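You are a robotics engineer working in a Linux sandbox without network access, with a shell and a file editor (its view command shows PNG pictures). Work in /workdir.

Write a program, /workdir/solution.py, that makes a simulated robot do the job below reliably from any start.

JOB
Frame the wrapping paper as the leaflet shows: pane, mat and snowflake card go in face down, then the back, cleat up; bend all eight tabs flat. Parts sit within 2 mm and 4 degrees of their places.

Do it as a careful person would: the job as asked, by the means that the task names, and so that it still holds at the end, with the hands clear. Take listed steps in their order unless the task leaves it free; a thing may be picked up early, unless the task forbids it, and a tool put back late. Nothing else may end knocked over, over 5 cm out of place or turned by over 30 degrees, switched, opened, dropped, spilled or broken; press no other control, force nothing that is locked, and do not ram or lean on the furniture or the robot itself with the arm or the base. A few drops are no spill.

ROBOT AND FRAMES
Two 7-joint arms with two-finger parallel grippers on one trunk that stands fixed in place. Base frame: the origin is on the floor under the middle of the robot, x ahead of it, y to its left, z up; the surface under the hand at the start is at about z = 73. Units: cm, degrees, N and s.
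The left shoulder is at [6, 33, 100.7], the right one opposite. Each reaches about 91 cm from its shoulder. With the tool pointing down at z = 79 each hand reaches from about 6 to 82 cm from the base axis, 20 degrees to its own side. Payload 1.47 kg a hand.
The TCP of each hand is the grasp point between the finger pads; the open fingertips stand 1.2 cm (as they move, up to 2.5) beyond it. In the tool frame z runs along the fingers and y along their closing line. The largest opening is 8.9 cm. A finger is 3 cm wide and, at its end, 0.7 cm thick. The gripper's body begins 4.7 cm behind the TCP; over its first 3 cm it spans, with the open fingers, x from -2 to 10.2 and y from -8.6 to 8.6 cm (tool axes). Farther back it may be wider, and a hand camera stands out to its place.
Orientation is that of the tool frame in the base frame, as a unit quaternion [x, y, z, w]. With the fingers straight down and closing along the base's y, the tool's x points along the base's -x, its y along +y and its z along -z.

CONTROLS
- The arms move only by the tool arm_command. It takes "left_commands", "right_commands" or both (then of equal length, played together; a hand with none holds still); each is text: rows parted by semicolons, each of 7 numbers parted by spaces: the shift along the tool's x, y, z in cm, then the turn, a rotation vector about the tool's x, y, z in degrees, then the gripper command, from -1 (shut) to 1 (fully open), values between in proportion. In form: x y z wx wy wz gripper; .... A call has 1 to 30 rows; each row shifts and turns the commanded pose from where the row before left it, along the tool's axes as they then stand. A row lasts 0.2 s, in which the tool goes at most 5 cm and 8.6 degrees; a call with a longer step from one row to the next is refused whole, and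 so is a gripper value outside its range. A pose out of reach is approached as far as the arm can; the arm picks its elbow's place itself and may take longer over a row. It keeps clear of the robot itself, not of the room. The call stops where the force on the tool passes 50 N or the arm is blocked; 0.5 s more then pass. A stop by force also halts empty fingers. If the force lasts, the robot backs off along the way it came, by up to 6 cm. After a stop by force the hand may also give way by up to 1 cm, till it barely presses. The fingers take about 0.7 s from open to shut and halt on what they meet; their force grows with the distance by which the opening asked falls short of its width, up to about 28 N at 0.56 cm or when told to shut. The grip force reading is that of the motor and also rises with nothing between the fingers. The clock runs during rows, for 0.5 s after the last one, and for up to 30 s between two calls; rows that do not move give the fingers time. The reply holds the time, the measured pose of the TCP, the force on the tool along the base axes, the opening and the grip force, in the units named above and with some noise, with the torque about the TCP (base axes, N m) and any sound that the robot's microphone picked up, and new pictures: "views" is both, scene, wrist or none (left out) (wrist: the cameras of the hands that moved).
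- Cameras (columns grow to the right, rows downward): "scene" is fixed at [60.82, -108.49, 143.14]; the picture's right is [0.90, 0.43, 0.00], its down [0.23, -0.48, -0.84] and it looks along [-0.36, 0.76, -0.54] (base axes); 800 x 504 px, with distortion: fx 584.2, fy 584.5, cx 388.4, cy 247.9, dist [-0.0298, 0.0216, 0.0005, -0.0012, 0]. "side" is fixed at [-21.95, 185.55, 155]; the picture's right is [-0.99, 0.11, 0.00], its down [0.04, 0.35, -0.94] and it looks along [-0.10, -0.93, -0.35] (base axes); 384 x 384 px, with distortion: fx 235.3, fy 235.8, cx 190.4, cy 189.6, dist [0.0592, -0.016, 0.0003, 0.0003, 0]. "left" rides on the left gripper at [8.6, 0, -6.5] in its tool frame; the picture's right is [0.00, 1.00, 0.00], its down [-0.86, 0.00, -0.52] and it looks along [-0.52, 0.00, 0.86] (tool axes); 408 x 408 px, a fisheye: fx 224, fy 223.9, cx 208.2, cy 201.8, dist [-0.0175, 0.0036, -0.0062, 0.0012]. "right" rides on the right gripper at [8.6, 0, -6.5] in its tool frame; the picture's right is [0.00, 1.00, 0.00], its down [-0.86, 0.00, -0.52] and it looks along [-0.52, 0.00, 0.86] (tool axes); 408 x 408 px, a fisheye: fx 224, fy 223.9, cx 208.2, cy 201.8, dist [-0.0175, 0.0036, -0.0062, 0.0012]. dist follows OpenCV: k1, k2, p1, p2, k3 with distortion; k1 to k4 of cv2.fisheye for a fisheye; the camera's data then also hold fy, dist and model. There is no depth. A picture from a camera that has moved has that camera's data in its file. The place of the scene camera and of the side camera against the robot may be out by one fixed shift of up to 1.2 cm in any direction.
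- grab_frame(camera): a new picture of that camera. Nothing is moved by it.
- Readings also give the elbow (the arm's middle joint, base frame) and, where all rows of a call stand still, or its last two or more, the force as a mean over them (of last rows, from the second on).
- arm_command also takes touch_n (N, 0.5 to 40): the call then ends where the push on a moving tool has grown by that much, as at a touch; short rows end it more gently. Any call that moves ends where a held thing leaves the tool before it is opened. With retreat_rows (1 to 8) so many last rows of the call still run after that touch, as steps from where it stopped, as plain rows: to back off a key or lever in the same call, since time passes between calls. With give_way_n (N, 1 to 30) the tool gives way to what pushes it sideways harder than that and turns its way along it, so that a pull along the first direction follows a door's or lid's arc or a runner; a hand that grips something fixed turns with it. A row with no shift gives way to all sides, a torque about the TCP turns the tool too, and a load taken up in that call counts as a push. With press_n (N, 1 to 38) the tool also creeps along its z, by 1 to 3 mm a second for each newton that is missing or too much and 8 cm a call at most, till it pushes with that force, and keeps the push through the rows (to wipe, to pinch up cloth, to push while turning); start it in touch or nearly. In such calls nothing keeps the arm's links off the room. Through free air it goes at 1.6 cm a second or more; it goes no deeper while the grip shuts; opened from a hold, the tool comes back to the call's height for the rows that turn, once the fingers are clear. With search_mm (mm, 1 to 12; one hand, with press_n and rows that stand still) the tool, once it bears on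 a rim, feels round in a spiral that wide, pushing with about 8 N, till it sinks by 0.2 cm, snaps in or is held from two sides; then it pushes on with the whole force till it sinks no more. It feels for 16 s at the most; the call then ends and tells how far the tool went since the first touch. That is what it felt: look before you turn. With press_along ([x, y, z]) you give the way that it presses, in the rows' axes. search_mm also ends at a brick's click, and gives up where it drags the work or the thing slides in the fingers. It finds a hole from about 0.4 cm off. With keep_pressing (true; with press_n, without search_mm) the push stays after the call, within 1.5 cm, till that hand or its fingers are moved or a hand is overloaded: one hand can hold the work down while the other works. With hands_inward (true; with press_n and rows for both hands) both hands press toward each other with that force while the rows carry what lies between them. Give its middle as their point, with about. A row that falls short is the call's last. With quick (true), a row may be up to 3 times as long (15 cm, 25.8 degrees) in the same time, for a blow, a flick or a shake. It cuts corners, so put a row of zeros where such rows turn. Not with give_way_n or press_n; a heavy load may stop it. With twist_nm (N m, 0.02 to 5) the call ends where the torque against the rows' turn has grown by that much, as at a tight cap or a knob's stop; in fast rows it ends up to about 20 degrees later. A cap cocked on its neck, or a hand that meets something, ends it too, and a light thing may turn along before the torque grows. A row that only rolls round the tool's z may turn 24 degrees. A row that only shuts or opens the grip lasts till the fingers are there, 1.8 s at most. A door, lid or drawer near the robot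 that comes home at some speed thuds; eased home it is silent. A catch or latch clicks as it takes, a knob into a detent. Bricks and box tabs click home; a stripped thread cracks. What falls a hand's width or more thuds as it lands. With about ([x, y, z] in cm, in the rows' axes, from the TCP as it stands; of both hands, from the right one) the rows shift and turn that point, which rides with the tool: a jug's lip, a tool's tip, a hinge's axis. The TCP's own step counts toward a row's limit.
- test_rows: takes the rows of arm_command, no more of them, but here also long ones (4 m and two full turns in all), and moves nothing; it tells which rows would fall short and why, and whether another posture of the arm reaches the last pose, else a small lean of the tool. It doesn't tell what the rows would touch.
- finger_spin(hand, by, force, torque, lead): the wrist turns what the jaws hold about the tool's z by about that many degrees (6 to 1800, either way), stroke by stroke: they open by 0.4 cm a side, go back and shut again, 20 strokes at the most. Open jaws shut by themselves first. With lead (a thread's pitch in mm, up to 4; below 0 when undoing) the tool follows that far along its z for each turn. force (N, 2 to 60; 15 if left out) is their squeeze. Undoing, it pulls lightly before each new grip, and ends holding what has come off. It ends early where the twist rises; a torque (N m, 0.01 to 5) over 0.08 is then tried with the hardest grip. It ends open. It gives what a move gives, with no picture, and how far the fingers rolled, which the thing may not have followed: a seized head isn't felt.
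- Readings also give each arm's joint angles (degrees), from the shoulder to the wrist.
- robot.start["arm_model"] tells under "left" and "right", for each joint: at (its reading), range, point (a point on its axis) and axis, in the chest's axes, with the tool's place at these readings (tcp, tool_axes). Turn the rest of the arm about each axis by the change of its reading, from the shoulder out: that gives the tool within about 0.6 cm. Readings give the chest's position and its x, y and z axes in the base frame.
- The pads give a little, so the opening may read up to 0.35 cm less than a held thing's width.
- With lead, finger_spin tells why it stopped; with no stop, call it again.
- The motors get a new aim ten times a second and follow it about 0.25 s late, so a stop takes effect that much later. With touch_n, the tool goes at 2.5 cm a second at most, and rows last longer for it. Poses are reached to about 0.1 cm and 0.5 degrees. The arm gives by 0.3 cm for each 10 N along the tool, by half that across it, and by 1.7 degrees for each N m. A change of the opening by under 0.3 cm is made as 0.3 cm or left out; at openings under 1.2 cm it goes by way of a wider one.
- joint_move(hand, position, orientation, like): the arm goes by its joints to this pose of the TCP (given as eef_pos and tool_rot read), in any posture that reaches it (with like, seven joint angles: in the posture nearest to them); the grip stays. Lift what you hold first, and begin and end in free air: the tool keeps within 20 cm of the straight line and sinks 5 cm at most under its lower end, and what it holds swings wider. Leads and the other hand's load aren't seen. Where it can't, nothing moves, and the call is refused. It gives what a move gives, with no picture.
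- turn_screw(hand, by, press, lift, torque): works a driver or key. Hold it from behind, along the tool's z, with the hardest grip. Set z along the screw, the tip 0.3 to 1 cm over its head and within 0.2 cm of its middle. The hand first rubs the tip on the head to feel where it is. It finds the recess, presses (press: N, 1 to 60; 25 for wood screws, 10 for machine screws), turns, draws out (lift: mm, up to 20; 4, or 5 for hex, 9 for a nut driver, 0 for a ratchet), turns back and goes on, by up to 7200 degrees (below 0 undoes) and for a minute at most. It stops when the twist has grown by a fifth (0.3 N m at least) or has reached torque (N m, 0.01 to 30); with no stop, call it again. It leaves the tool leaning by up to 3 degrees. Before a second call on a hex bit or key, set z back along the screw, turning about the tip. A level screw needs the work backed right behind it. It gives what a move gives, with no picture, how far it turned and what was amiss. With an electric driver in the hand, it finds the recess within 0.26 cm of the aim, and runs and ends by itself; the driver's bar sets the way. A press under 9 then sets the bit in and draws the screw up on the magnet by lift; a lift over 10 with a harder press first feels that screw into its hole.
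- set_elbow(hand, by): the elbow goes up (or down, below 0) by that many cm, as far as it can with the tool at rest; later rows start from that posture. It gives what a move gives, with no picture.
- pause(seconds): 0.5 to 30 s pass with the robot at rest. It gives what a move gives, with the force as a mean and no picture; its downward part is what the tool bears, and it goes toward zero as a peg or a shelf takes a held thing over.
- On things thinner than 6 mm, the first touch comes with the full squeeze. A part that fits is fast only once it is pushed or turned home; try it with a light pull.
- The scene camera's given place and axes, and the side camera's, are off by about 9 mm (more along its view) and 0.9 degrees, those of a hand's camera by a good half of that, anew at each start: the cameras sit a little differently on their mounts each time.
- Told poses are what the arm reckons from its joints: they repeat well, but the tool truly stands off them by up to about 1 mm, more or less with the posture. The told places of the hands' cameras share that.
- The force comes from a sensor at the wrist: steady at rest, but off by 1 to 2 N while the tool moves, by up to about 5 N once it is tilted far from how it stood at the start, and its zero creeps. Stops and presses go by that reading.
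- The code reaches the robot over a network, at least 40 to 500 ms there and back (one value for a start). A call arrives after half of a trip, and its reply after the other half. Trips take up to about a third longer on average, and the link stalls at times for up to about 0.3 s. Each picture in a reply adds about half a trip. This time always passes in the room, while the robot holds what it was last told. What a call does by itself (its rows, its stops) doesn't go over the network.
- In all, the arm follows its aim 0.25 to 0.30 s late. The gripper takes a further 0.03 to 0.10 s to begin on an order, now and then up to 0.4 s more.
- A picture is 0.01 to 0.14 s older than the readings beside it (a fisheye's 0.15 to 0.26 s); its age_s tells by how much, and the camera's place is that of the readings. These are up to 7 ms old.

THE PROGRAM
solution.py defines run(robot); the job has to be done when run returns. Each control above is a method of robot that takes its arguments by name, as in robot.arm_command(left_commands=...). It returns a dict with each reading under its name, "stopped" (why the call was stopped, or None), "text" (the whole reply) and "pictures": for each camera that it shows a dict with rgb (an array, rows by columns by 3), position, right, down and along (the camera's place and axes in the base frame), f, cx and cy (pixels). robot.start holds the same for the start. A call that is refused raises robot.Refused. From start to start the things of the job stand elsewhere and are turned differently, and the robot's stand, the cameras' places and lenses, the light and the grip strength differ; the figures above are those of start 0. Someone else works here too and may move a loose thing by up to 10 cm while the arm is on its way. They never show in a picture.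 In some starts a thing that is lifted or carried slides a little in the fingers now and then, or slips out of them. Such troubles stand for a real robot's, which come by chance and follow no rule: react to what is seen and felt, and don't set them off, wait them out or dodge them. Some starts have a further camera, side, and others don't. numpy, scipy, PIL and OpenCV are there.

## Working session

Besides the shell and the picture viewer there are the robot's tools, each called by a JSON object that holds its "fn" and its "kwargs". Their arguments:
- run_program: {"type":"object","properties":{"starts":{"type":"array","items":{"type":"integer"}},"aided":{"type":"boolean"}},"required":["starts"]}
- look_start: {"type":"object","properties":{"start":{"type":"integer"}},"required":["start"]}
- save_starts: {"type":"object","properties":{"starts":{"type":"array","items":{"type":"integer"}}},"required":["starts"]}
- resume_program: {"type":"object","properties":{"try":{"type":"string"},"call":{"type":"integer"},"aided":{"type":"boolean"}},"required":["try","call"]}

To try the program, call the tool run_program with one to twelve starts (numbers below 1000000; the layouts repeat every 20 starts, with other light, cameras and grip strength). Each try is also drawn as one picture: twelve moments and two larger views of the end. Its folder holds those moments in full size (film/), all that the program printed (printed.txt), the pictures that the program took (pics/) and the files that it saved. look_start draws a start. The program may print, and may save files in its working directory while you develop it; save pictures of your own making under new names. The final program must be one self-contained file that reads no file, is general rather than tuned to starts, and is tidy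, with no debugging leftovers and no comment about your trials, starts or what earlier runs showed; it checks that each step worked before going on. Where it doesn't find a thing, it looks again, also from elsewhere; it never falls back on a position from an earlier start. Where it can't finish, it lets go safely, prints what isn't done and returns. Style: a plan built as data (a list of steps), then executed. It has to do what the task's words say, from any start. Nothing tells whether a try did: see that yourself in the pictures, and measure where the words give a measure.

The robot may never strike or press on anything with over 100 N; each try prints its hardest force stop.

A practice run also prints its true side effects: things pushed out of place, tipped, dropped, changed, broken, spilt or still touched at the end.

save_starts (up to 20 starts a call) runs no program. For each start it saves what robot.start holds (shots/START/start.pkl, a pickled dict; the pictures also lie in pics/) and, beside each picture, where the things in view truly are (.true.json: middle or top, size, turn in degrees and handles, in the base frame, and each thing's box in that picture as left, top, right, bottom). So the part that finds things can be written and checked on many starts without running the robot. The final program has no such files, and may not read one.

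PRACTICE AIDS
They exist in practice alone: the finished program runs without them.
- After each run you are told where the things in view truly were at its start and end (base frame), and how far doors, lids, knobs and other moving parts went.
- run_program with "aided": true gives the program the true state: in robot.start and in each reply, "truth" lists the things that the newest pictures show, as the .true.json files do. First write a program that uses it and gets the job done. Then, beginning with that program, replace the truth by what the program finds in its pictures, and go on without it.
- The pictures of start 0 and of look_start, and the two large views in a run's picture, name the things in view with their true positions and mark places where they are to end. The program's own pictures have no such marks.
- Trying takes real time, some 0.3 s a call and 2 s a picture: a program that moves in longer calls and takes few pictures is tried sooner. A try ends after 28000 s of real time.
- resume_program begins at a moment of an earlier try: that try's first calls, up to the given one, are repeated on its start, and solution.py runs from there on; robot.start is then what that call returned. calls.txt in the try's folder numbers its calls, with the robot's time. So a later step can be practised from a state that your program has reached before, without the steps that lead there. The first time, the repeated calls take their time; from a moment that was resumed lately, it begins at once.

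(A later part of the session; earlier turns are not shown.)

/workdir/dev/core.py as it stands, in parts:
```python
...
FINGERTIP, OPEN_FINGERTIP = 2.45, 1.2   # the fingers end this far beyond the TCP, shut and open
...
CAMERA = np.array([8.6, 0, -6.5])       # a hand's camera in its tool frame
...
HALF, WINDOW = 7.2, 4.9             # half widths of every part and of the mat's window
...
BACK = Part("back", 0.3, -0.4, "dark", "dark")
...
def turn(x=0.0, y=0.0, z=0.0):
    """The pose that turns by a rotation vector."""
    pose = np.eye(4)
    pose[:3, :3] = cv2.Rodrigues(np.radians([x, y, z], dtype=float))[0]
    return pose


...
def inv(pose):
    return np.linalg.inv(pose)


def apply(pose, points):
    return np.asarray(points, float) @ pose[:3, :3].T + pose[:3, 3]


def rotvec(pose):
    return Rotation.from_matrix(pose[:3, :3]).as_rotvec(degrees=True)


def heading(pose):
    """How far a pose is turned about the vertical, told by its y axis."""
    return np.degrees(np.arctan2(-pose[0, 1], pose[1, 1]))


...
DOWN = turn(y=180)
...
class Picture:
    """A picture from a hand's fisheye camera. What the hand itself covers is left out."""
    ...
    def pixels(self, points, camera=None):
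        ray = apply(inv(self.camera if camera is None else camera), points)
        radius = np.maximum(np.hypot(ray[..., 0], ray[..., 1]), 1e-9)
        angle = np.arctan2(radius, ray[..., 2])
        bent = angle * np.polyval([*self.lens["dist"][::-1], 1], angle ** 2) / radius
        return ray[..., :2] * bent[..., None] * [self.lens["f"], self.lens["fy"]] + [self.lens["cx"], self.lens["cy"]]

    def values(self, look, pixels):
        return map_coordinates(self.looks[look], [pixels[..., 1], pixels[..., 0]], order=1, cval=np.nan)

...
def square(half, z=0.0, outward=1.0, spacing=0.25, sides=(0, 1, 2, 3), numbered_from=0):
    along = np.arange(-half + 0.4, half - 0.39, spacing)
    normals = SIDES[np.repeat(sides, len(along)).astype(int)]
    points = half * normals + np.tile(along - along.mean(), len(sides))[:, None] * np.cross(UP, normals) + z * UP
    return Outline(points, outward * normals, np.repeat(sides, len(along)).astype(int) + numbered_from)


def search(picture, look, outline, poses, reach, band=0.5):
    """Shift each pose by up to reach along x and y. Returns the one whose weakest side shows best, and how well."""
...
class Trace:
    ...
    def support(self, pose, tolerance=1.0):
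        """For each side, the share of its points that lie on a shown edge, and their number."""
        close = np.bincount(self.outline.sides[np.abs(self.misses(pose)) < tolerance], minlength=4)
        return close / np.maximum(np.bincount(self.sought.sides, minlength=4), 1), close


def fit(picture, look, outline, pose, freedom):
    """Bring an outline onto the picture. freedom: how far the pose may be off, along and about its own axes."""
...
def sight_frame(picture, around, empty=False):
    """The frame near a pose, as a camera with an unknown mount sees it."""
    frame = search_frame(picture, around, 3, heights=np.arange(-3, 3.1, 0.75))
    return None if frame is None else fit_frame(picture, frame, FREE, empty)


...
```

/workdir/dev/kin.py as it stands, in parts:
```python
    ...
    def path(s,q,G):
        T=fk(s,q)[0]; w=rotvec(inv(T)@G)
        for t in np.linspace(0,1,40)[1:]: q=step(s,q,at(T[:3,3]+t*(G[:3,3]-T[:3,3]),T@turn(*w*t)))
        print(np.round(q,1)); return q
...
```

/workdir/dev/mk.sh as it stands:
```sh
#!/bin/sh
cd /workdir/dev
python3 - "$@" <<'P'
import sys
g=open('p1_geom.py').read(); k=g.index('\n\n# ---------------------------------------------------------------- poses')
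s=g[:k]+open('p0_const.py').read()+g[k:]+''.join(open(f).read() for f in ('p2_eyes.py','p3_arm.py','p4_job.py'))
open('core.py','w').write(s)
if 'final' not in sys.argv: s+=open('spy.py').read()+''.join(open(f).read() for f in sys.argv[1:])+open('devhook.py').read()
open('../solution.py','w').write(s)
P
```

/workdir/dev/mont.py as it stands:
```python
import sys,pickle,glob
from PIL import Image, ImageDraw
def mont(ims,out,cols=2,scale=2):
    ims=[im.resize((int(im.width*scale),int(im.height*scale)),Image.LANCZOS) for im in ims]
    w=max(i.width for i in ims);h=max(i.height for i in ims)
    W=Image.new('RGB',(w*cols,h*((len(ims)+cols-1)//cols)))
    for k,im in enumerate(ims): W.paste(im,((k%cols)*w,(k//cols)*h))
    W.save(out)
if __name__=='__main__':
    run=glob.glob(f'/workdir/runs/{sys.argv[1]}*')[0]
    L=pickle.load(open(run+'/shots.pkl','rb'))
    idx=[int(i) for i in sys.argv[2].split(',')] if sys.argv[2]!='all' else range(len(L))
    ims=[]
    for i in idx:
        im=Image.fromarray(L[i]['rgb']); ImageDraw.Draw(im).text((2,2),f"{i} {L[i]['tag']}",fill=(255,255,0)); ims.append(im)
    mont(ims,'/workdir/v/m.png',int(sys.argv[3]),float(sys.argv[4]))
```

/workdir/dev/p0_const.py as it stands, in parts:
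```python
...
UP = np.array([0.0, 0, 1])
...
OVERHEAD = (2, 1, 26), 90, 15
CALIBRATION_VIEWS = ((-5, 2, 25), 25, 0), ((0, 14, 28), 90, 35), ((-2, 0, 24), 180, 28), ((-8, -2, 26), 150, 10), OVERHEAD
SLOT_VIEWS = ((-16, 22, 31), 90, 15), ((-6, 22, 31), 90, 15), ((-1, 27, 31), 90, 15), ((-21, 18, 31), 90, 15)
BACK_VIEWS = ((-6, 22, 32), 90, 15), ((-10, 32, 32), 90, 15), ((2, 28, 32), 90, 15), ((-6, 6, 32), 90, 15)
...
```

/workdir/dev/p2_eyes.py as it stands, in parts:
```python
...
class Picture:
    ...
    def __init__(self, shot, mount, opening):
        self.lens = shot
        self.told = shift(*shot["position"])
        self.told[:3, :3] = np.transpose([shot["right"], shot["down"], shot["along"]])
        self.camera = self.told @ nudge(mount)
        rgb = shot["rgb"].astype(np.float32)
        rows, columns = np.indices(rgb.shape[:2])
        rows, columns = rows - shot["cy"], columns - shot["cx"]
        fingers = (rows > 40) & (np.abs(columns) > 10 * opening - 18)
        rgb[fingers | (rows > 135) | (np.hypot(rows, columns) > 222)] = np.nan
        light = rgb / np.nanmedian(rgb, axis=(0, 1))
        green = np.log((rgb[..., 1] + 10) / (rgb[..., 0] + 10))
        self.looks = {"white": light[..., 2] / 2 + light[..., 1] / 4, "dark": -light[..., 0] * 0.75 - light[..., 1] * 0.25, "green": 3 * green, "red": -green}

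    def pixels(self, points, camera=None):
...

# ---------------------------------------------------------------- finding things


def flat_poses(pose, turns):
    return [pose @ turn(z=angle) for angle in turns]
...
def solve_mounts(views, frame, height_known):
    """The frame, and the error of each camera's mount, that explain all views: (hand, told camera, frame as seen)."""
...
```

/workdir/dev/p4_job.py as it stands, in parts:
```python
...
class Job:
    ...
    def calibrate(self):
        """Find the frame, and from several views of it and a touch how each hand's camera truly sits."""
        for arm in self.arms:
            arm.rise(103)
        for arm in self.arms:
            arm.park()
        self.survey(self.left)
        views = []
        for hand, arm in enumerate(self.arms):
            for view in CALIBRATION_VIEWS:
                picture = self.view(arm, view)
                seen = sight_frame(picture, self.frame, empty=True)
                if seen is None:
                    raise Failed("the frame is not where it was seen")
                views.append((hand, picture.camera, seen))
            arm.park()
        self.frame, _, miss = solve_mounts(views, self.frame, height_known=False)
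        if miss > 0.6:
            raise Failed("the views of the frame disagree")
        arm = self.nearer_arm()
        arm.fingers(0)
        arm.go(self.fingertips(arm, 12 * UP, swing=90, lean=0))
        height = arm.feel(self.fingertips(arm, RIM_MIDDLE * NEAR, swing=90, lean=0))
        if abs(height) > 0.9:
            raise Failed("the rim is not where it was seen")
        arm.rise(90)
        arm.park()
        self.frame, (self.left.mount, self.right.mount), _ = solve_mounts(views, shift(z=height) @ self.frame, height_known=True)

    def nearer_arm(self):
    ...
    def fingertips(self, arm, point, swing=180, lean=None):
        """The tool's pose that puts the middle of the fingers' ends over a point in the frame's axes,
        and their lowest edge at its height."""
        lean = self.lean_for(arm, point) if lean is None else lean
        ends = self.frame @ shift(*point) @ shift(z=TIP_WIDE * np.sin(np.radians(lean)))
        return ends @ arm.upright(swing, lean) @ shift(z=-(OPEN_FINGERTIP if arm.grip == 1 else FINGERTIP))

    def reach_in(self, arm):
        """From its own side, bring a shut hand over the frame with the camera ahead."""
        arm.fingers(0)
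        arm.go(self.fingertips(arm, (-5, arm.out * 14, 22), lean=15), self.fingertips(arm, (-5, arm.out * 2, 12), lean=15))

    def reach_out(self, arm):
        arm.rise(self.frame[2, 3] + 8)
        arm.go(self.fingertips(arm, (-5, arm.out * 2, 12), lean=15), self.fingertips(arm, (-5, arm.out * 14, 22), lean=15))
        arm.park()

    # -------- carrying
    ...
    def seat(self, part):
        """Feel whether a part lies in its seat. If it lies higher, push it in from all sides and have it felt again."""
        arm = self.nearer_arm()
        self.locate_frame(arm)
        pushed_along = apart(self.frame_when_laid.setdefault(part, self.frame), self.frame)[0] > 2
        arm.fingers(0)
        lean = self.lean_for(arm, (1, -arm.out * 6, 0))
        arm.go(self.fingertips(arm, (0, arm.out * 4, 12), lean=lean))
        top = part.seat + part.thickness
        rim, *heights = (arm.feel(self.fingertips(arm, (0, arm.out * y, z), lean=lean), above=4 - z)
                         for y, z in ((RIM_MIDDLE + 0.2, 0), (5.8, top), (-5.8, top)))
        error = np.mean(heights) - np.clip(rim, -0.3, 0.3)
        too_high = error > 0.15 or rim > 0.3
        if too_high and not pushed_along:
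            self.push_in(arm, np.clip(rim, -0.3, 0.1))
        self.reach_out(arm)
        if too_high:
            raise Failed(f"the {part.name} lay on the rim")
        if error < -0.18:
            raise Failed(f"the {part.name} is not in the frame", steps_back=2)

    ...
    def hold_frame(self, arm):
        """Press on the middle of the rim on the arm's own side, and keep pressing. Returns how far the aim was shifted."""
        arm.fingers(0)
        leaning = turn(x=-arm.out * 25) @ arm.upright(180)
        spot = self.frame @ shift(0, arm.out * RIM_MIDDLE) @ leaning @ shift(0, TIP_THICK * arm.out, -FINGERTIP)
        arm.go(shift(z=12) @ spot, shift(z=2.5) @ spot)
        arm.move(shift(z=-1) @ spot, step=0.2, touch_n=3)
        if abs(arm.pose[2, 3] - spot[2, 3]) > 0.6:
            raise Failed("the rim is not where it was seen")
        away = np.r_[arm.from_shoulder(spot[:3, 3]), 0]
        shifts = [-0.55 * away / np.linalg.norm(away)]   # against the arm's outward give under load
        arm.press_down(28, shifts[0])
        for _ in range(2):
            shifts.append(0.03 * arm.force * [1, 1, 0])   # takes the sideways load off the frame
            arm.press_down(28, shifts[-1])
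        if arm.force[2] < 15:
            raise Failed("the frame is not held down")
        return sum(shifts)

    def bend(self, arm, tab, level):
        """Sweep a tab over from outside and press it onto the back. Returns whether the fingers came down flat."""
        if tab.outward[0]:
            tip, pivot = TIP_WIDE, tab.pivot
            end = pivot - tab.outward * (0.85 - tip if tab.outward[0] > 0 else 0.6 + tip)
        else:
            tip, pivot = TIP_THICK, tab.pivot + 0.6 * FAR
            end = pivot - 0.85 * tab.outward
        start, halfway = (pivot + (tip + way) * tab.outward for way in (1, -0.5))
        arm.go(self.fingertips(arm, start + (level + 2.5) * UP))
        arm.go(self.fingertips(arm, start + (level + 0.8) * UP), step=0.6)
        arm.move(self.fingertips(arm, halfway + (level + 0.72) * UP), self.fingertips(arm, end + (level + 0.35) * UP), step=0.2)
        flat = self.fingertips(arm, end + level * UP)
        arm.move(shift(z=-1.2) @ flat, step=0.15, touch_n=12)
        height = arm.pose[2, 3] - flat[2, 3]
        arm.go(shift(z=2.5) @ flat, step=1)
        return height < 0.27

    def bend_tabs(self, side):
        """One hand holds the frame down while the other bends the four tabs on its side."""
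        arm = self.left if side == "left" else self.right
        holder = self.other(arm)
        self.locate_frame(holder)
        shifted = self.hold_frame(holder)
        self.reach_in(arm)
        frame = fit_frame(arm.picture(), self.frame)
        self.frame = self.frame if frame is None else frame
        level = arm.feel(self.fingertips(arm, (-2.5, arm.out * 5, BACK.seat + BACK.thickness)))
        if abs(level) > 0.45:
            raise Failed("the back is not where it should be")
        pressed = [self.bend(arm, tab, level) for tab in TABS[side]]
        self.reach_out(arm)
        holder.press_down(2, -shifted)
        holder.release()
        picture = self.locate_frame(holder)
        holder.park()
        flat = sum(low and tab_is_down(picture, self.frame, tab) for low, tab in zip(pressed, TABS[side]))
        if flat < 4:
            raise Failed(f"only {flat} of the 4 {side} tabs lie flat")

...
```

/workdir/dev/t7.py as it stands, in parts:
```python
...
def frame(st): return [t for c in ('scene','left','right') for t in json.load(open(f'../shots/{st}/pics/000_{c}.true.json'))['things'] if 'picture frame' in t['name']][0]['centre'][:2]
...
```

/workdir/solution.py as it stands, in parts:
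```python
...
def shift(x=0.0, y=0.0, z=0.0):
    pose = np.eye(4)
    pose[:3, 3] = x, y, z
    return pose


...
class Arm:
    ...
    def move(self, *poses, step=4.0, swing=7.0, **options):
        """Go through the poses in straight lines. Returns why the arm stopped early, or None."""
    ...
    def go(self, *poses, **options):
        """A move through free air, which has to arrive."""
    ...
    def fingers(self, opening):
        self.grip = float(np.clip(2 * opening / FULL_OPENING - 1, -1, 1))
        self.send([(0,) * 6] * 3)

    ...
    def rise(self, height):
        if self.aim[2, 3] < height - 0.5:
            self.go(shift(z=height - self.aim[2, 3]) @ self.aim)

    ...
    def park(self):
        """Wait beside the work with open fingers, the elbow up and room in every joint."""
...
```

```bash
cd /workdir/dev && python3 - <<'P'
def edit(f,pairs):
    s=open(f).read()
    for a,b in pairs:
        assert s.count(a)==1,(f,a,s.count(a)); s=s.replace(a,b)
    open(f,'w').write(s)
edit('p0_const.py',[('''CALIBRATION_VIEWS = ((-5, 2, 25), 25, 0), ((0, 14, 28), 90, 35), ((-2, 0, 24), 180, 28), ((-8, -2, 26), 150, 10), OVERHEAD
''','''CALIBRATION_VIEWS = (((-5, 2, 25), 25, 0), ((0, 14, 28), 90, 35), ((-2, 0, 24), 180, 28), ((-8, -2, 26), 150, 10),
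                     OVERHEAD)
''')])
edit('p2_eyes.py',[('''        self.looks = {"white": light[..., 2] / 2 + light[..., 1] / 4, "dark": -light[..., 0] * 0.75 - light[..., 1] * 0.25, "green": 3 * green, "red": -green}
''','''        self.looks = {"white": 0.5 * light[..., 2] + 0.25 * light[..., 1],
                      "dark": -0.75 * light[..., 0] - 0.25 * light[..., 1],
                      "green": 3 * green, "red": -green}
'''),('''finding things


def flat_poses''','''finding things

def flat_poses''')])
edit('p4_job.py',[('''        self.frame, (self.left.mount, self.right.mount), _ = solve_mounts(views, shift(z=height) @ self.frame, height_known=True)
''','''        self.frame, mounts, _ = solve_mounts(views, shift(z=height) @ self.frame, height_known=True)
        self.left.mount, self.right.mount = mounts
'''),
('''    def reach_in(self, arm):
        """From its own side, bring a shut hand over the frame with the camera ahead."""
        arm.fingers(0)
        arm.go(self.fingertips(arm, (-5, arm.out * 14, 22), lean=15), self.fingertips(arm, (-5, arm.out * 2, 12), lean=15))

    def reach_out(self, arm):
        arm.rise(self.frame[2, 3] + 8)
        arm.go(self.fingertips(arm, (-5, arm.out * 2, 12), lean=15), self.fingertips(arm, (-5, arm.out * 14, 22), lean=15))
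        arm.park()
''','''    def way_in(self, arm):
        """The way that brings a hand over the frame from its own side, with the camera ahead."""
        return [self.fingertips(arm, (-5, arm.out * y, z), lean=15) for y, z in ((14, 22), (2, 12))]

    def withdraw(self, arm):
        arm.rise(self.frame[2, 3] + 8)
        arm.go(*self.way_in(arm)[::-1])
        arm.park()
'''),
('''        self.reach_in(arm)
''','''        arm.fingers(0)
        arm.go(*self.way_in(arm))
'''),
('''        """Press on the middle of the rim on the arm's own side, and keep pressing. Returns how far the aim was shifted."""
''','''        """Press on the rim on the arm's own side, and keep pressing. Returns how far the aim was shifted."""
'''),
('''        arm.move(self.fingertips(arm, halfway + (level + 0.72) * UP), self.fingertips(arm, end + (level + 0.35) * UP), step=0.2)
''','''        arm.move(self.fingertips(arm, halfway + (level + 0.72) * UP),
                 self.fingertips(arm, end + (level + 0.35) * UP), step=0.2)
''')])
s=open('p4_job.py').read().replace('self.reach_out(','self.withdraw('); open('p4_job.py','w').write(s)
P
./mk.sh final; awk 'length>120{print FILENAME":"FNR": "length}' ../solution.py; python3 - <<'P'
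import ast,re
src=open('/workdir/solution.py').read(); t=ast.parse(src)
names=set()
for n in ast.walk(t):
    if isinstance(n,(ast.FunctionDef,ast.ClassDef)): names.add(n.name)
for n in t.body:
    if isinstance(n,ast.Assign):
        for x in ast.walk(n):
            if isinstance(x,ast.Name) and isinstance(x.ctx,ast.Store): names.add(x.id)
print([n for n in names if len(re.findall(r'\b'+n+r'\b',src))<2])
P
cp ../solution.py final_v1.py
```

```text
['run', '__getitem__', '__add__']
```

{"fn": "run_program", "kwargs": {"starts": [1001,2002,3003,4005,5008,6011]}}

```text
start 1001: the program ran to its end; ended at 638 s after 350 calls; force stops 0; side effects: none; picture: runs/027_start1001/film.png
truly, at the start (base frame, cm): clear pane middle [50.3, 30.0, 81.5], turned -90.0 degrees; green window mat middle [65.3, 30.0, 81.5], turned -90.0 degrees; snowflake paper card middle [67.3, -16.0, 81.5], turned -90.0 degrees; cleated frame back middle [55.3, -24.1, 74.7], turned -73.0 degrees; lower right white frame tab middle [53.8, -0.4, 76.7], turned to 95.0 degrees (shut 0.0, open 100.0); upper right white frame tab middle [61.0, -0.4, 76.7], turned to 95.0 degrees (shut 0.0, open 100.0); upper left white frame tab middle [61.0, 14.4, 76.7], turned to 95.0 degrees (shut 0.0, open 100.0); white picture frame middle [57.4, 7.0, 75.0], turned -90.0 degrees; picture project board middle [65.4, 7.0, 75.1], turned -90.0 degrees
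truly, at the end (base frame, cm): clear pane middle [57.8, 7.0, 75.0], turned -90.0 degrees; green window mat middle [57.8, 7.1, 75.3], turned -90.0 degrees; snowflake paper card middle [57.8, 7.0, 75.6], turned -90.0 degrees; cleated frame back middle [57.7, 7.1, 76.6], turned -90.0 degrees; peppermint box middle [43.0, 58.0, 74.4], turned -180.0 degrees; near right white frame tab middle [50.9, 3.5, 76.1], turned to -0.0 degrees (shut 0.0, open 100.0)
truly, parts that move: lower right white frame tab turns from 0 (shut) to 100 (open) degrees: 95 at the start, -0 to 95 on the way, -0 at the end; upper right white frame tab turns from 0 (shut) to 100 (open) degrees: 95 at the start, -0 to 95 on the way, -0 at the end; upper left white frame tab turns from 0 (shut) to 100 (open) degrees: 95 at the start, -0 to 95 on the way, -0 at the end; far left white frame tab turns from 0 (shut) to 100 (open) degrees: 95 at the start, 0.8 to 95 on the way, 0.8 at the end; far right white frame tab turns from 0 (shut) to 100 (open) degrees: 95 at the start, -0 to 95 on the way, -0 at the end; near right white frame tab turns from 0 (shut) to 100 (open) degrees: 95 at the start, -0 to 95 on the way, -0 at the end; lower left white frame tab turns from 0 (shut) to 100 (open) degrees: 95 at the start, -0 to 95 on the way, -0 at the end; near left white frame tab turns from 0 (shut) to 100 (open) degrees: 95 at the start, -0 to 95 on the way, -0 at the end
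Done: all four parts lie in the frame and the eight tabs are flat.

start 2002: the program ran to its end; ended at 672 s after 347 calls; force stops 0; side effects: none; picture: runs/027_start2002/film.png
truly, at the start (base frame, cm): clear pane middle [45.3, 15.0, 81.5], turned -90.0 degrees; green window mat middle [60.3, 15.0, 81.5], turned -90.0 degrees; snowflake paper card middle [62.3, -31.0, 81.5], turned -90.0 degrees; cleated frame back middle [42.2, -36.0, 74.7], turned -170.0 degrees; white picture frame middle [52.4, -8.0, 75.0], turned -90.0 degrees; picture project board middle [60.4, -8.0, 75.1], turned -90.0 degrees; picture leaflet middle [77.5, -8.0, 87.2], turned -90.0 degrees
truly, at the end (base frame, cm): clear pane middle [52.9, -7.7, 75.0], turned -90.0 degrees; green window mat middle [52.9, -7.8, 75.3], turned -90.0 degrees; snowflake paper card middle [52.9, -7.8, 75.6], turned -90.0 degrees; cleated frame back middle [52.8, -7.8, 76.6], turned -90.0 degrees; peppermint box middle [38.0, 43.0, 74.4], turned -180.0 degrees; lower right white frame tab middle [49.2, -14.7, 76.1], turned to -0.0 degrees (shut 0.0, open 100.0); near right white frame tab middle [46.0, -11.5, 76.1], turned to -0.0 degrees (shut 0.0, open 100.0); shirt gift box middle [60.2, 41.5, 74.7], turned -90.0 degrees; upper right white frame tab middle [56.4, -14.6, 76.1], turned to -0.0 degrees (shut 0.0, open 100.0); folded green t-shirt middle [63.3, 41.6, 74.4], turned -90.0 degrees; near left white frame tab middle [46.0, -4.3, 76.1], turned to -0.0 degrees (shut 0.0, open 100.0); white picture frame middle [52.8, -7.9, 75.0], turned -90.0 degrees; far right white frame tab middle [59.6, -11.4, 76.1], turned to 0.3 degrees (shut 0.0, open 100.0)
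truly, parts that move: lower right white frame tab turns from 0 (shut) to 100 (open) degrees: 95 at the start, -0 to 95 on the way, -0 at the end; upper right white frame tab turns from 0 (shut) to 100 (open) degrees: 95 at the start, -0 to 95 on the way, -0 at the end; near right white frame tab turns from 0 (shut) to 100 (open) degrees: 95 at the start, -0 to 95 on the way, -0 at the end; far right white frame tab turns from 0 (shut) to 100 (open) degrees: 95 at the start, 0.3 to 95 on the way, 0.3 at the end; far left white frame tab turns from 0 (shut) to 100 (open) degrees: 95 at the start, 1 to 95 on the way, 1 at the end; lower left white frame tab turns from 0 (shut) to 100 (open) degrees: 95 at the start, -0 to 95 on the way, -0 at the end; upper left white frame tab turns from 0 (shut) to 100 (open) degrees: 95 at the start, -0 to 95 on the way, -0 at the end; near left white frame tab turns from 0 (shut) to 100 (open) degrees: 95 at the start, -0 to 95 on the way, -0 at the end
Done: all four parts lie in the frame and the eight tabs are flat.

start 3003: the program ran to its end; ended at 641 s after 344 calls; force stops 0; side effects: none; picture: runs/027_start3003/film.png
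truly, at the start (base frame, cm): clear pane middle [40.3, 15.0, 81.5], turned -90.0 degrees; green window mat middle [55.3, 15.0, 81.5], turned -90.0 degrees; snowflake paper card middle [57.3, -31.0, 81.5], turned -90.0 degrees; cleated frame back middle [44.6, -29.3, 74.7], turned -152.0 degrees; lower right white frame tab middle [43.8, -15.4, 76.7], turned to 95.0 degrees (shut 0.0, open 100.0); lower left white frame tab middle [43.8, -0.6, 76.7], turned to 95.0 degrees (shut 0.0, open 100.0); near left white frame tab middle [40.0, -4.4, 76.7], turned to 95.0 degrees (shut 0.0, open 100.0); upper left white frame tab middle [51.0, -0.6, 76.7], turned to 95.0 degrees (shut 0.0, open 100.0); picture leaflet middle [72.5, -8.0, 87.2], turned -90.0 degrees; near right white frame tab middle [40.0, -11.6, 76.7], turned to 95.0 degrees (shut 0.0, open 100.0); white picture frame middle [47.4, -8.0, 75.0], turned -90.0 degrees; picture project board middle [55.4, -8.0, 75.1], turned -90.0 degrees
truly, at the end (base frame, cm): clear pane middle [47.6, -8.0, 75.0], turned -90.0 degrees; green window mat middle [47.6, -7.9, 75.3], turned -90.0 degrees; snowflake paper card middle [47.6, -8.0, 75.6], turned -90.0 degrees; cleated frame back middle [47.5, -8.0, 76.6], turned -90.0 degrees; peppermint box middle [33.0, 43.0, 74.4], turned -180.0 degrees; lower right white frame tab middle [43.9, -14.8, 76.1], turned to -0.0 degrees (shut 0.0, open 100.0); shirt gift box middle [55.2, 41.5, 74.7], turned -90.0 degrees; near right white frame tab middle [40.7, -11.6, 76.1], turned to -0.0 degrees (shut 0.0, open 100.0); upper right white frame tab middle [51.1, -14.8, 76.1], turned to -0.0 degrees (shut 0.0, open 100.0); folded green t-shirt middle [58.3, 41.6, 74.4],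 turned -90.0 degrees; far right white frame tab middle [54.3, -11.6, 76.1], turned to 0.0 degrees (shut 0.0, open 100.0); white picture frame middle [47.5, -8.0, 75.0], turned -90.0 degrees; near left white frame tab middle [40.7, -4.4, 76.1], turned to -0.0 degrees (shut 0.0, open 100.0); lower left white frame tab middle [43.9, -1.2, 76.1], turned to -0.0 degrees (shut 0.0, open 100.0)
truly, parts that move: lower right white frame tab turns from 0 (shut) to 100 (open) degrees: 95 at the start, -0 to 95 on the way, -0 at the end; lower left white frame tab turns from 0 (shut) to 100 (open) degrees: 95 at the start, -0 to 95 on the way, -0 at the end; near left white frame tab turns from 0 (shut) to 100 (open) degrees: 95 at the start, -0 to 95 on the way, -0 at the end; upper left white frame tab turns from 0 (shut) to 100 (open) degrees: 95 at the start, -0 to 95 on the way, -0 at the end; near right white frame tab turns from 0 (shut) to 100 (open) degrees: 95 at the start, -0 to 95 on the way, -0 at the end; upper right white frame tab turns from 0 (shut) to 100 (open) degrees: 95 at the start, -0 to 95 on the way, -0 at the end; far left white frame tab turns from 0 (shut) to 100 (open) degrees: 95 at the start, 0.3 to 95 on the way, 0.3 at the end; far right white frame tab turns from 0 (shut) to 100 (open) degrees: 95 at the start, 0 to 95 on the way, 0 at the end
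Done: all four parts lie in the frame and the eight tabs are flat.

start 4005: the program ran to its end; ended at 726 s after 344 calls; force stops 0; side effects: none; picture: runs/027_start4005/film.png
truly, at the start (base frame, cm): clear pane middle [50.3, 30.0, 81.5], turned -90.0 degrees; green window mat middle [65.3, 30.0, 81.5], turned -90.0 degrees; snowflake paper card middle [67.3, -16.0, 81.5], turned -90.0 degrees; cleated frame back middle [47.7, -14.3, 74.7], turned -21.0 degrees; lower right white frame tab middle [53.8, -0.4, 76.7], turned to 95.0 degrees (shut 0.0, open 100.0); white picture frame middle [57.4, 7.0, 75.0], turned -90.0 degrees; shirt gift box middle [65.2, 56.5, 74.7], turned -90.0 degrees; folded green t-shirt middle [68.3, 56.6, 74.4], turned -90.0 degrees; peppermint box middle [43.0, 58.0, 74.4], turned -180.0 degrees; picture project board middle [65.4, 7.0, 75.1], turned -90.0 degrees; picture leaflet middle [82.5, 7.0, 87.2], turned -90.0 degrees
truly, at the end (base frame, cm): clear pane middle [57.8, 7.0, 75.0], turned -90.0 degrees; green window mat middle [57.8, 7.0, 75.3], turned -90.0 degrees; snowflake paper card middle [57.8, 6.9, 75.6], turned -90.0 degrees; cleated frame back middle [57.8, 7.0, 76.6], turned -90.0 degrees; peppermint box middle [43.0, 58.0, 74.4], turned -180.0 degrees; near right white frame tab middle [50.9, 3.4, 76.1], turned to -0.0 degrees (shut 0.0, open 100.0)
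truly, parts that move: lower right white frame tab turns from 0 (shut) to 100 (open) degrees: 95 at the start, -0 to 95 on the way, -0 at the end; upper right white frame tab turns from 0 (shut) to 100 (open) degrees: 95 at the start, -0 to 95 on the way, -0 at the end; near right white frame tab turns from 0 (shut) to 100 (open) degrees: 95 at the start, -0 to 95 on the way, -0 at the end; upper left white frame tab turns from 0 (shut) to 100 (open) degrees: 95 at the start, -0 to 95 on the way, -0 at the end; far left white frame tab turns from 0 (shut) to 100 (open) degrees: 95 at the start, 0.1 to 95 on the way, 0.1 at the end; far right white frame tab turns from 0 (shut) to 100 (open) degrees: 95 at the start, -0 to 95 on the way, -0 at the end; lower left white frame tab turns from 0 (shut) to 100 (open) degrees: 95 at the start, -0 to 95 on the way, -0 at the end; near left white frame tab turns from 0 (shut) to 100 (open) degrees: 95 at the start, -0 to 95 on the way, -0 at the end
Done: all four parts lie in the frame and the eight tabs are flat.

start 5008: the program ran to its end; ended at 700 s after 343 calls; force stops 0; side effects: none; picture: runs/027_start5008/film.png
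truly, at the start (base frame, cm): clear pane middle [50.3, 30.0, 81.5], turned -90.0 degrees; green window mat middle [65.3, 30.0, 81.5], turned -90.0 degrees; snowflake paper card middle [67.3, -16.0, 81.5], turned -90.0 degrees; cleated frame back middle [47.1, -18.3, 74.7], turned 91.0 degrees; white picture frame middle [57.4, 7.0, 75.0], turned -90.0 degrees
truly, at the end (base frame, cm): clear pane middle [58.0, 7.1, 75.0], turned -90.0 degrees; green window mat middle [58.0, 7.1, 75.3], turned -90.0 degrees; snowflake paper card middle [57.9, 7.0, 75.6], turned -90.0 degrees; cleated frame back middle [57.8, 7.0, 76.6], turned 90.0 degrees; peppermint box middle [43.0, 58.0, 74.4], turned -180.0 degrees; near right white frame tab middle [51.1, 3.4, 76.1], turned to -0.0 degrees (shut 0.0, open 100.0)
truly, parts that move: upper right white frame tab turns from 0 (shut) to 100 (open) degrees: 95 at the start, -0 to 95 on the way, -0 at the end; near right white frame tab turns from 0 (shut) to 100 (open) degrees: 95 at the start, -0 to 95 on the way, -0 at the end; lower right white frame tab turns from 0 (shut) to 100 (open) degrees: 95 at the start, -0 to 95 on the way, -0 at the end; far right white frame tab turns from 0 (shut) to 100 (open) degrees: 95 at the start, -0 to 95 on the way, -0 at the end; far left white frame tab turns from 0 (shut) to 100 (open) degrees: 95 at the start, 0.1 to 95 on the way, 0.1 at the end; upper left white frame tab turns from 0 (shut) to 100 (open) degrees: 95 at the start, -0 to 95 on the way, -0 at the end; lower left white frame tab turns from 0 (shut) to 100 (open) degrees: 95 at the start, -0 to 95 on the way, -0 at the end; near left white frame tab turns from 0 (shut) to 100 (open) degrees: 95 at the start,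 -0 to 95 on the way, -0 at the end
Done: all four parts lie in the frame and the eight tabs are flat.

start 6011: the program ran to its end; ended at 794 s after 386 calls; force stops 0; side effects: none; picture: runs/027_start6011/film.png
truly, at the start (base frame, cm): clear pane middle [55.3, 30.0, 81.5], turned -90.0 degrees; green window mat middle [70.3, 30.0, 81.5], turned -90.0 degrees; snowflake paper card middle [72.3, -16.0, 81.5], turned -90.0 degrees; cleated frame back middle [59.7, -23.8, 74.7], turned 163.0 degrees; peppermint box middle [48.0, 58.0, 74.4], turned -180.0 degrees; white picture frame middle [62.4, 7.0, 75.0], turned -90.0 degrees
truly, at the end (base frame, cm): clear pane middle [63.1, 7.0, 75.0], turned -90.0 degrees; green window mat middle [63.1, 7.1, 75.3], turned -90.0 degrees; snowflake paper card middle [63.1, 7.0, 75.6], turned -90.0 degrees; cleated frame back middle [63.0, 7.0, 76.6], turned -90.0 degrees; peppermint box middle [48.0, 58.0, 74.4], turned -180.0 degrees
truly, parts that move: upper right white frame tab turns from 0 (shut) to 100 (open) degrees: 95 at the start, -0 to 95 on the way, -0 at the end; near right white frame tab turns from 0 (shut) to 100 (open) degrees: 95 at the start, -0 to 95 on the way, -0 at the end; lower right white frame tab turns from 0 (shut) to 100 (open) degrees: 95 at the start, -0 to 95 on the way, -0 at the end; upper left white frame tab turns from 0 (shut) to 100 (open) degrees: 95 at the start, -0 to 95 on the way, -0 at the end; far right white frame tab turns from 0 (shut) to 100 (open) degrees: 95 at the start, -0 to 95 on the way, -0 at the end; far left white frame tab turns from 0 (shut) to 100 (open) degrees: 95 at the start, -0 to 95 on the way, -0 at the end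; lower left white frame tab turns from 0 (shut) to 100 (open) degrees: 95 at the start, -0 to 95 on the way, -0 at the end; near left white frame tab turns from 0 (shut) to 100 (open) degrees: 95 at the start, -0 to 95 on the way, -0 at the end
Could not lay the back in, cleat up: the back is not seen in the fingers
Could not lay the back in, cleat up: the back is not seen in the fingers
Done: all four parts lie in the frame and the eight tabs are flat.
```

```bash
cd /workdir/dev; ls ../runs/027_start6011/ ../runs/027_start6011/pics | tr '\n' ' ' | cut -c1-1500; echo; cat ../runs/027_start6011/pics/$(ls ../runs/027_start6011/pics | grep json | tail -1) | cut -c1-600
```

```text
../runs/027_start6011/: calls.txt film film.png pics printed.txt solution.py  ../runs/027_start6011/pics: 000_left.json 000_left.png 000_right.json 000_right.png 000_scene.json 000_scene.png 000_side.json 000_side.png 009_left.json 009_left.png 013_left.json 013_left.png 017_left.json 017_left.png 021_left.json 021_left.png 025_left.json 025_left.png 028_left.json 028_left.png 032_left.json 032_left.png 040_right.json 040_right.png 044_right.json 044_right.png 048_right.json 048_right.png 051_right.json 051_right.png 055_right.json 055_right.png 074_left.json 074_left.png 078_left.json 078_left.png 091_right.json 091_right.png 095_right.json 095_right.png 114_left.json 114_left.png 134_left.json 134_left.png 138_left.json 138_left.png 150_right.json 150_right.png 154_right.json 154_right.png 158_right.json 158_right.png 175_left.json 175_left.png 195_right.json 195_right.png 198_right.json 198_right.png 201_right.json 201_right.png 213_left.json 213_left.png 217_left.json 217_left.png 233_left.json 233_left.png 252_right.json 252_right.png 257_right.json 257_right.png 266_right.json 266_right.png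 276_left.json 276_left.png 284_right.json 284_right.png 294_left.json 294_left.png 302_right.json 302_right.png 306_right.json 306_right.png 310_right.json 310_right.png 321_left.json 321_left.png 339_left.json 339_left.png 350_right.json 350_right.png 384_left.json 384_left.png 391_right.json 391_right.png 401_left.json 401_left.png 435_right.json 435_right.png 

{"position": [65.06, 6.0, 102.34], "right": [1.0, 0.0015, -0.0016], "down": [0.002, -0.9601, 0.28], "along": [-0.0011, -0.28, -0.9601], "f": 224.0, "cx": 208.2, "cy": 201.8, "fy": 223.9, "dist": [-0.0175, 0.0036, -0.0062, 0.0012], "model": "fisheye", "age_s": 0.205}
```

```bash
cd /workdir/dev && python3 - <<'P'
from mont import mont
from PIL import Image
mont([Image.open(f'../runs/027_start6011/pics/{n}_right.png').convert('RGB') for n in (266,284,302,306)],'/workdir/v/m.png',2,1.3)
P
```

```text
(no output)
```

View /workdir/v/m.png

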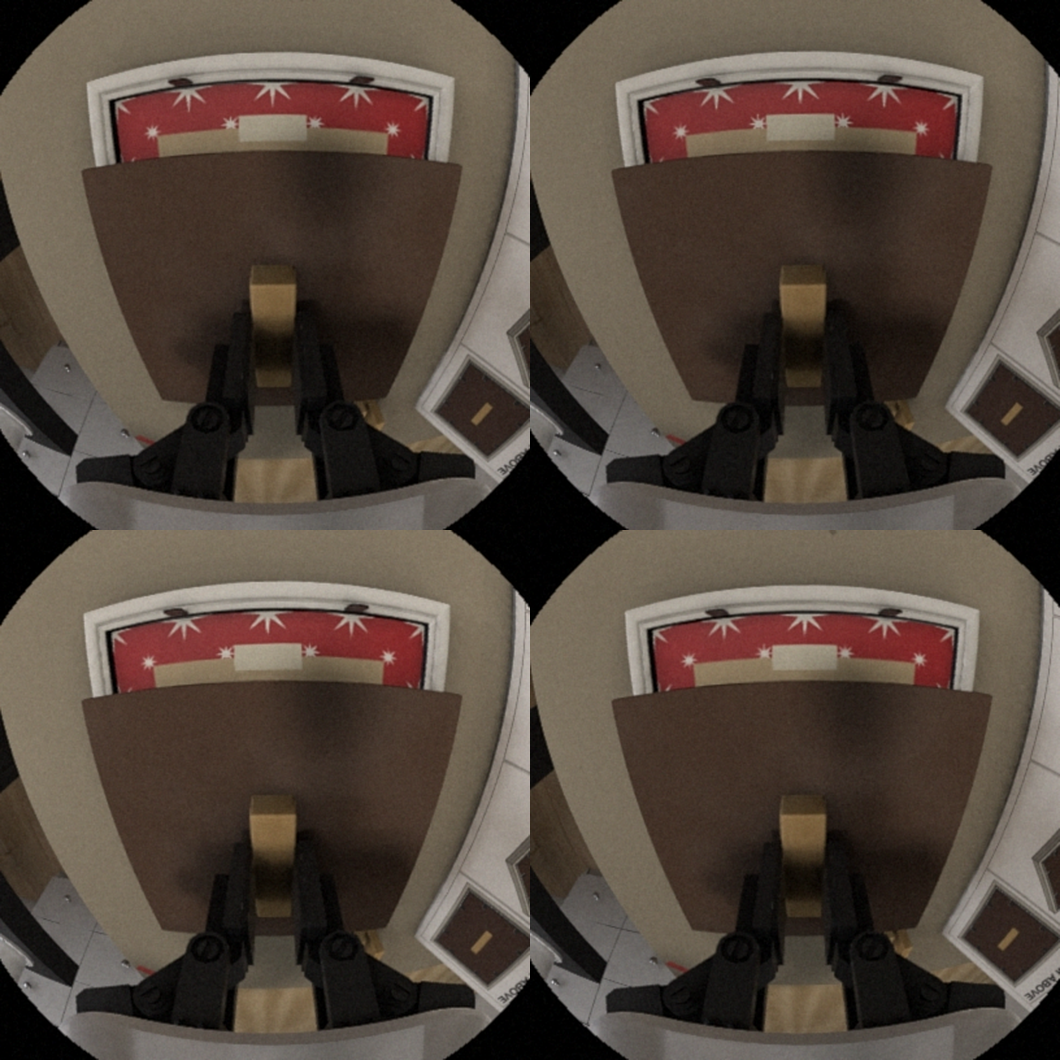

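```bash
cd /workdir/dev && cat > off.py <<'P'
"""offline access to a final-run folder"""
import json,glob,os
from core import *
from PIL import Image
def shot(run,n):
    f=glob.glob(f'/workdir/runs/{run}*/pics/{n:03d}_*t.json')[0]; d=json.load(open(f)); d['rgb']=np.array(Image.open(f[:-4]+'png').convert('RGB')); d['side']='left' if 'left' in os.path.basename(f) else 'right'; return d
def numbers(run): return sorted({int(os.path.basename(f)[:3]) for f in glob.glob(f'/workdir/runs/{run}*/pics/*t.json')}-{0})
C=shift(*CAMERA); a=np.arctan2(.516,.857); C[:3,:3]=np.transpose([[0,1,0],[-np.cos(a),0,-np.sin(a)],[-np.sin(a),0,np.cos(a)]])
def mounts(run,xy):
    N=numbers(run); fr=shift(*xy,76.15); views=[]
    for n in N[2:12]:
        s=shot(run,n); P=Picture(s,np.zeros(6),8.9); views.append((int(s['side']=='right'),P.camera,sight_frame(P,fr,empty=True)))
    fr,m,miss=solve_mounts(views,fr,True); return fr,dict(left=m[0],right=m[1]),miss
P
cat > t25.py <<'P'
from off import *
run='027_start6011'; fr,m,miss=mounts(run,(62.4,7)); print(m,miss)
tool=shift(z=BACK.thickness/2+.3+FINGERTIP)@turn(z=-90)@DOWN
for n in (266,284,302,306,310):
    P=Picture(shot(run,n),m['right'],1.55); expected=P.told@inv(C)@inv(tool); part=BACK; sides=(0,2,1)
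    marks = square(HALF, part.thickness / 2, spacing=1.2, sides=sides)
    marks = marks[~np.isnan(P.values(part.back, P.pixels(apply(expected, marks.points))))]
    pose, score = search(P, part.back, marks, flat_poses(expected, range(-15, 16, 3)), (2, 2), 0.4)
    s=inv(expected)@pose
    pose, trace = fit(P, part.back, square(HALF, part.thickness / 2, sides=sides), pose,(1, 1, 0.05, 0.5, 0.5, 5))
    e=inv(expected)@pose
    print(n,np.bincount(marks.sides),'search',s[:2,3].round(2),round(heading(s)),round(score,2),'fit',e[:3,3].round(2),rotvec(e).round(2),*[np.round(x,2) for x in trace.support(pose)])
P
python3 t25.py
```

```text
{'left': array([0.45105758, 0.37162799, 0.41606805, 0.2575267 , 0.21268637,
       0.09587389]), 'right': array([ 0.03829578, -0.25081076,  0.49159228,  0.16781764, -0.37803235,
        0.74647896])} 0.178927240493018
266 [ 6 12  5] search [2. 2.] 0 0.46 fit [2.13 2.21 0.02] [-0.16 -0.03 -0.08] [1.   0.75 0.25 0.  ] [34 41  8  0]
284 [ 6 12  5] search [1.99 2.01] 0 0.43 fit [2.1  2.24 0.03] [-0.02 -0.03  0.05] [1.   0.71 0.25 0.  ] [34 39  8  0]
302 [ 6 12  5] search [1.98 2.02] -3 0.44 fit [ 2.01  2.25 -0.01] [-0.2   0.02  0.2 ] [1.   0.71 0.25 0.  ] [35 39  8  0]
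306 [ 6 12  5] search [2.01 1.99] -3 0.4 fit [ 2.17  2.19 -0.39] [-0.1   0.01 -0.4 ] [1.   0.71 0.26 0.  ] [35 39  9  0]
310 [ 6 12  5] search [1.59 2.01] -3 0.42 fit [ 2.1   2.17 -0.36] [-0.03  0.    0.12] [1.   0.73 0.24 0.  ] [35 40  8  0]
```

```bash
cd /workdir/dev && cat >> t25.py <<'P'
from PIL import ImageDraw
from mont import mont
ims=[]
for n in (266,302):
    s=shot(run,n); P=Picture(s,m['right'],1.55); expected=P.told@inv(C)@inv(tool); print(expected.round(2))
    im=Image.fromarray(s['rgb']).resize((816,816),Image.LANCZOS); d=ImageDraw.Draw(im)
    for pose,col in ((expected,'lime'),(expected@shift(2.1,2.2),'cyan')):
        for x,y in P.pixels(apply(pose,square(HALF,.15,spacing=.6).points)): d.ellipse([2*x-1,2*y-1,2*x+2,2*y+2],fill=col)
    ims.append(im)
mont(ims,'/workdir/v/m.png',2,.8)
P
python3 t25.py | tail -8
```

```text
[[ 1.    0.   -0.   62.77]
 [-0.    1.    0.    4.45]
 [ 0.   -0.    1.   79.76]
 [ 0.    0.    0.    1.  ]]
[[ 1.000e+00  1.000e-02 -0.000e+00  6.291e+01]
 [-1.000e-02  1.000e+00  0.000e+00  4.410e+00]
 [ 0.000e+00 -0.000e+00  1.000e+00  7.982e+01]
 [ 0.000e+00  0.000e+00  0.000e+00  1.000e+00]]
```

View /workdir/v/m.png

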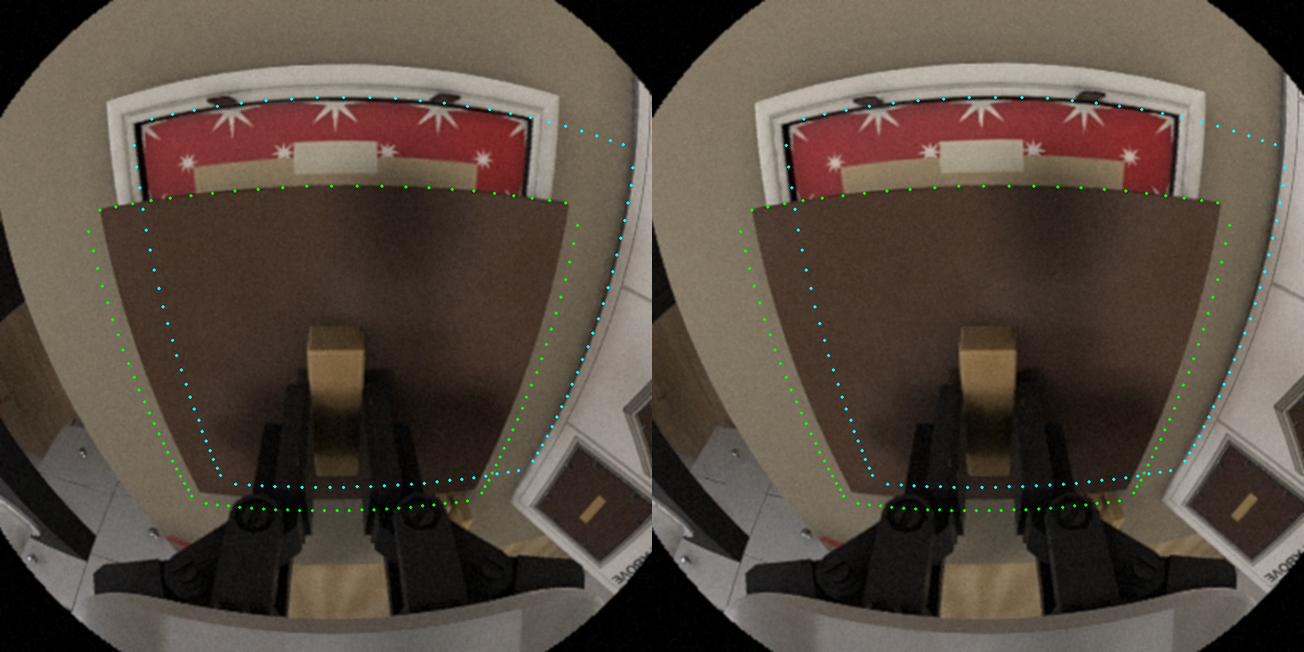

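```bash
cd /workdir/dev && cat > t26.py <<'P'
from off import *
import sys
tool=shift(z=BACK.thickness/2+.3+FINGERTIP)@turn(z=-90)@DOWN
for run,xy in (('027_start1001',(57.4,7)),('027_start2002',(52.4,-8)),('027_start3003',(47.4,-8)),('027_start4005',(57.4,7)),('027_start5008',(57.4,7)),('027_start6011',(62.4,7))):
    fr,m,miss=mounts(run,xy); print(run,m['right'].round(2),round(miss,2))
    for n in numbers(run):
        s=shot(run,n)
        if s['side']!='right' or s['position'][2]>92: continue
        P=Picture(s,m['right'],1.55); expected=P.told@inv(C)@inv(tool)
        if expected[2,3]>81: continue
        pose=expected
        for _ in range(2): pose, trace = fit(P, 'dark', square(HALF, .15, sides=(0,2,1)), pose,(1, 1, 1, 0.5, 0.5, 5))
        e=inv(expected)@pose
        print('  ',n,'fit',e[:3,3].round(2),rotvec(e).round(2),trace.support(pose)[0].round(2))
P
python3 t26.py; python3 - <<'P'
from mont import mont
from PIL import Image
import glob
fs=['../runs/027_start6011/pics/252_right.png','../runs/027_start6011/pics/257_right.png']
mont([Image.open(f).convert('RGB') for f in fs],'/workdir/v/m.png',2,1.3)
P
```

```text
027_start1001 [-0.04  0.28 -0.99 -0.14  0.67  0.14] 0.31
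   265 fit [-0.02  0.08 -0.12] [ 0.16  0.04 -0.1 ] [1.   0.98 1.   0.  ]
   269 fit [-0.02  0.08 -0.12] [ 0.13  0.01 -0.11] [1.   0.96 1.   0.  ]
027_start2002 [-0.31  0.17  0.46 -0.01 -0.16 -0.22] 0.2
   263 fit [ 0.05 -0.11  0.02] [ 0.17  0.01 -0.1 ] [1.   0.96 1.   0.  ]
   267 fit [ 0.05 -0.11  0.02] [ 0.19  0.   -0.11] [1.   0.96 1.   0.  ]
027_start3003 [-0.13 -0.2  -0.58 -0.74  0.56 -0.47] 0.19
   259 fit [ 0.06  0.08 -0.06] [0.13 0.03 0.2 ] [1.   0.96 1.   0.  ]
   263 fit [ 0.06  0.08 -0.06] [0.1  0.02 0.19] [1.   0.98 1.   0.  ]
027_start4005 [-0.07  0.6  -0.59 -0.36  0.47  0.37] 0.2
   260 fit [ 0.05  0.02 -0.07] [ 0.22  0.07 -0.11] [1.   0.98 1.   0.  ]
   264 fit [ 0.05  0.01 -0.07] [ 0.25  0.08 -0.09] [1.   0.96 1.   0.  ]
027_start5008 [ 0.29 -0.33 -0.84  0.25  0.73  0.13] 0.34
   259 fit [-0.02  0.12 -0.41] [-0.15  0.06 -0.06] [1.   0.98 1.   0.  ]
   263 fit [-0.02  0.12 -0.41] [-0.17  0.05 -0.1 ] [1.   0.96 1.   0.  ]
027_start6011 [ 0.04 -0.25  0.49  0.17 -0.38  0.75] 0.18
   266 fit [ 0.04 -0.07 -0.73] [ 0.18  0.02 -0.06] [1.   0.96 1.   0.  ]
   284 fit [ 0.04 -0.07 -0.72] [ 0.16  0.07 -0.07] [1.   0.98 1.   0.  ]
   302 fit [ 0.05 -0.07 -0.73] [ 0.19  0.07 -0.05] [1.   0.96 1.   0.  ]
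   306 fit [ 0.04 -0.07 -0.72] [ 0.13  0.03 -0.07] [1.   0.96 1.   0.  ]
   310 fit [ 0.04 -0.07 -0.73] [ 0.19  0.05 -0.05] [1.   0.98 1.   0.  ]
```

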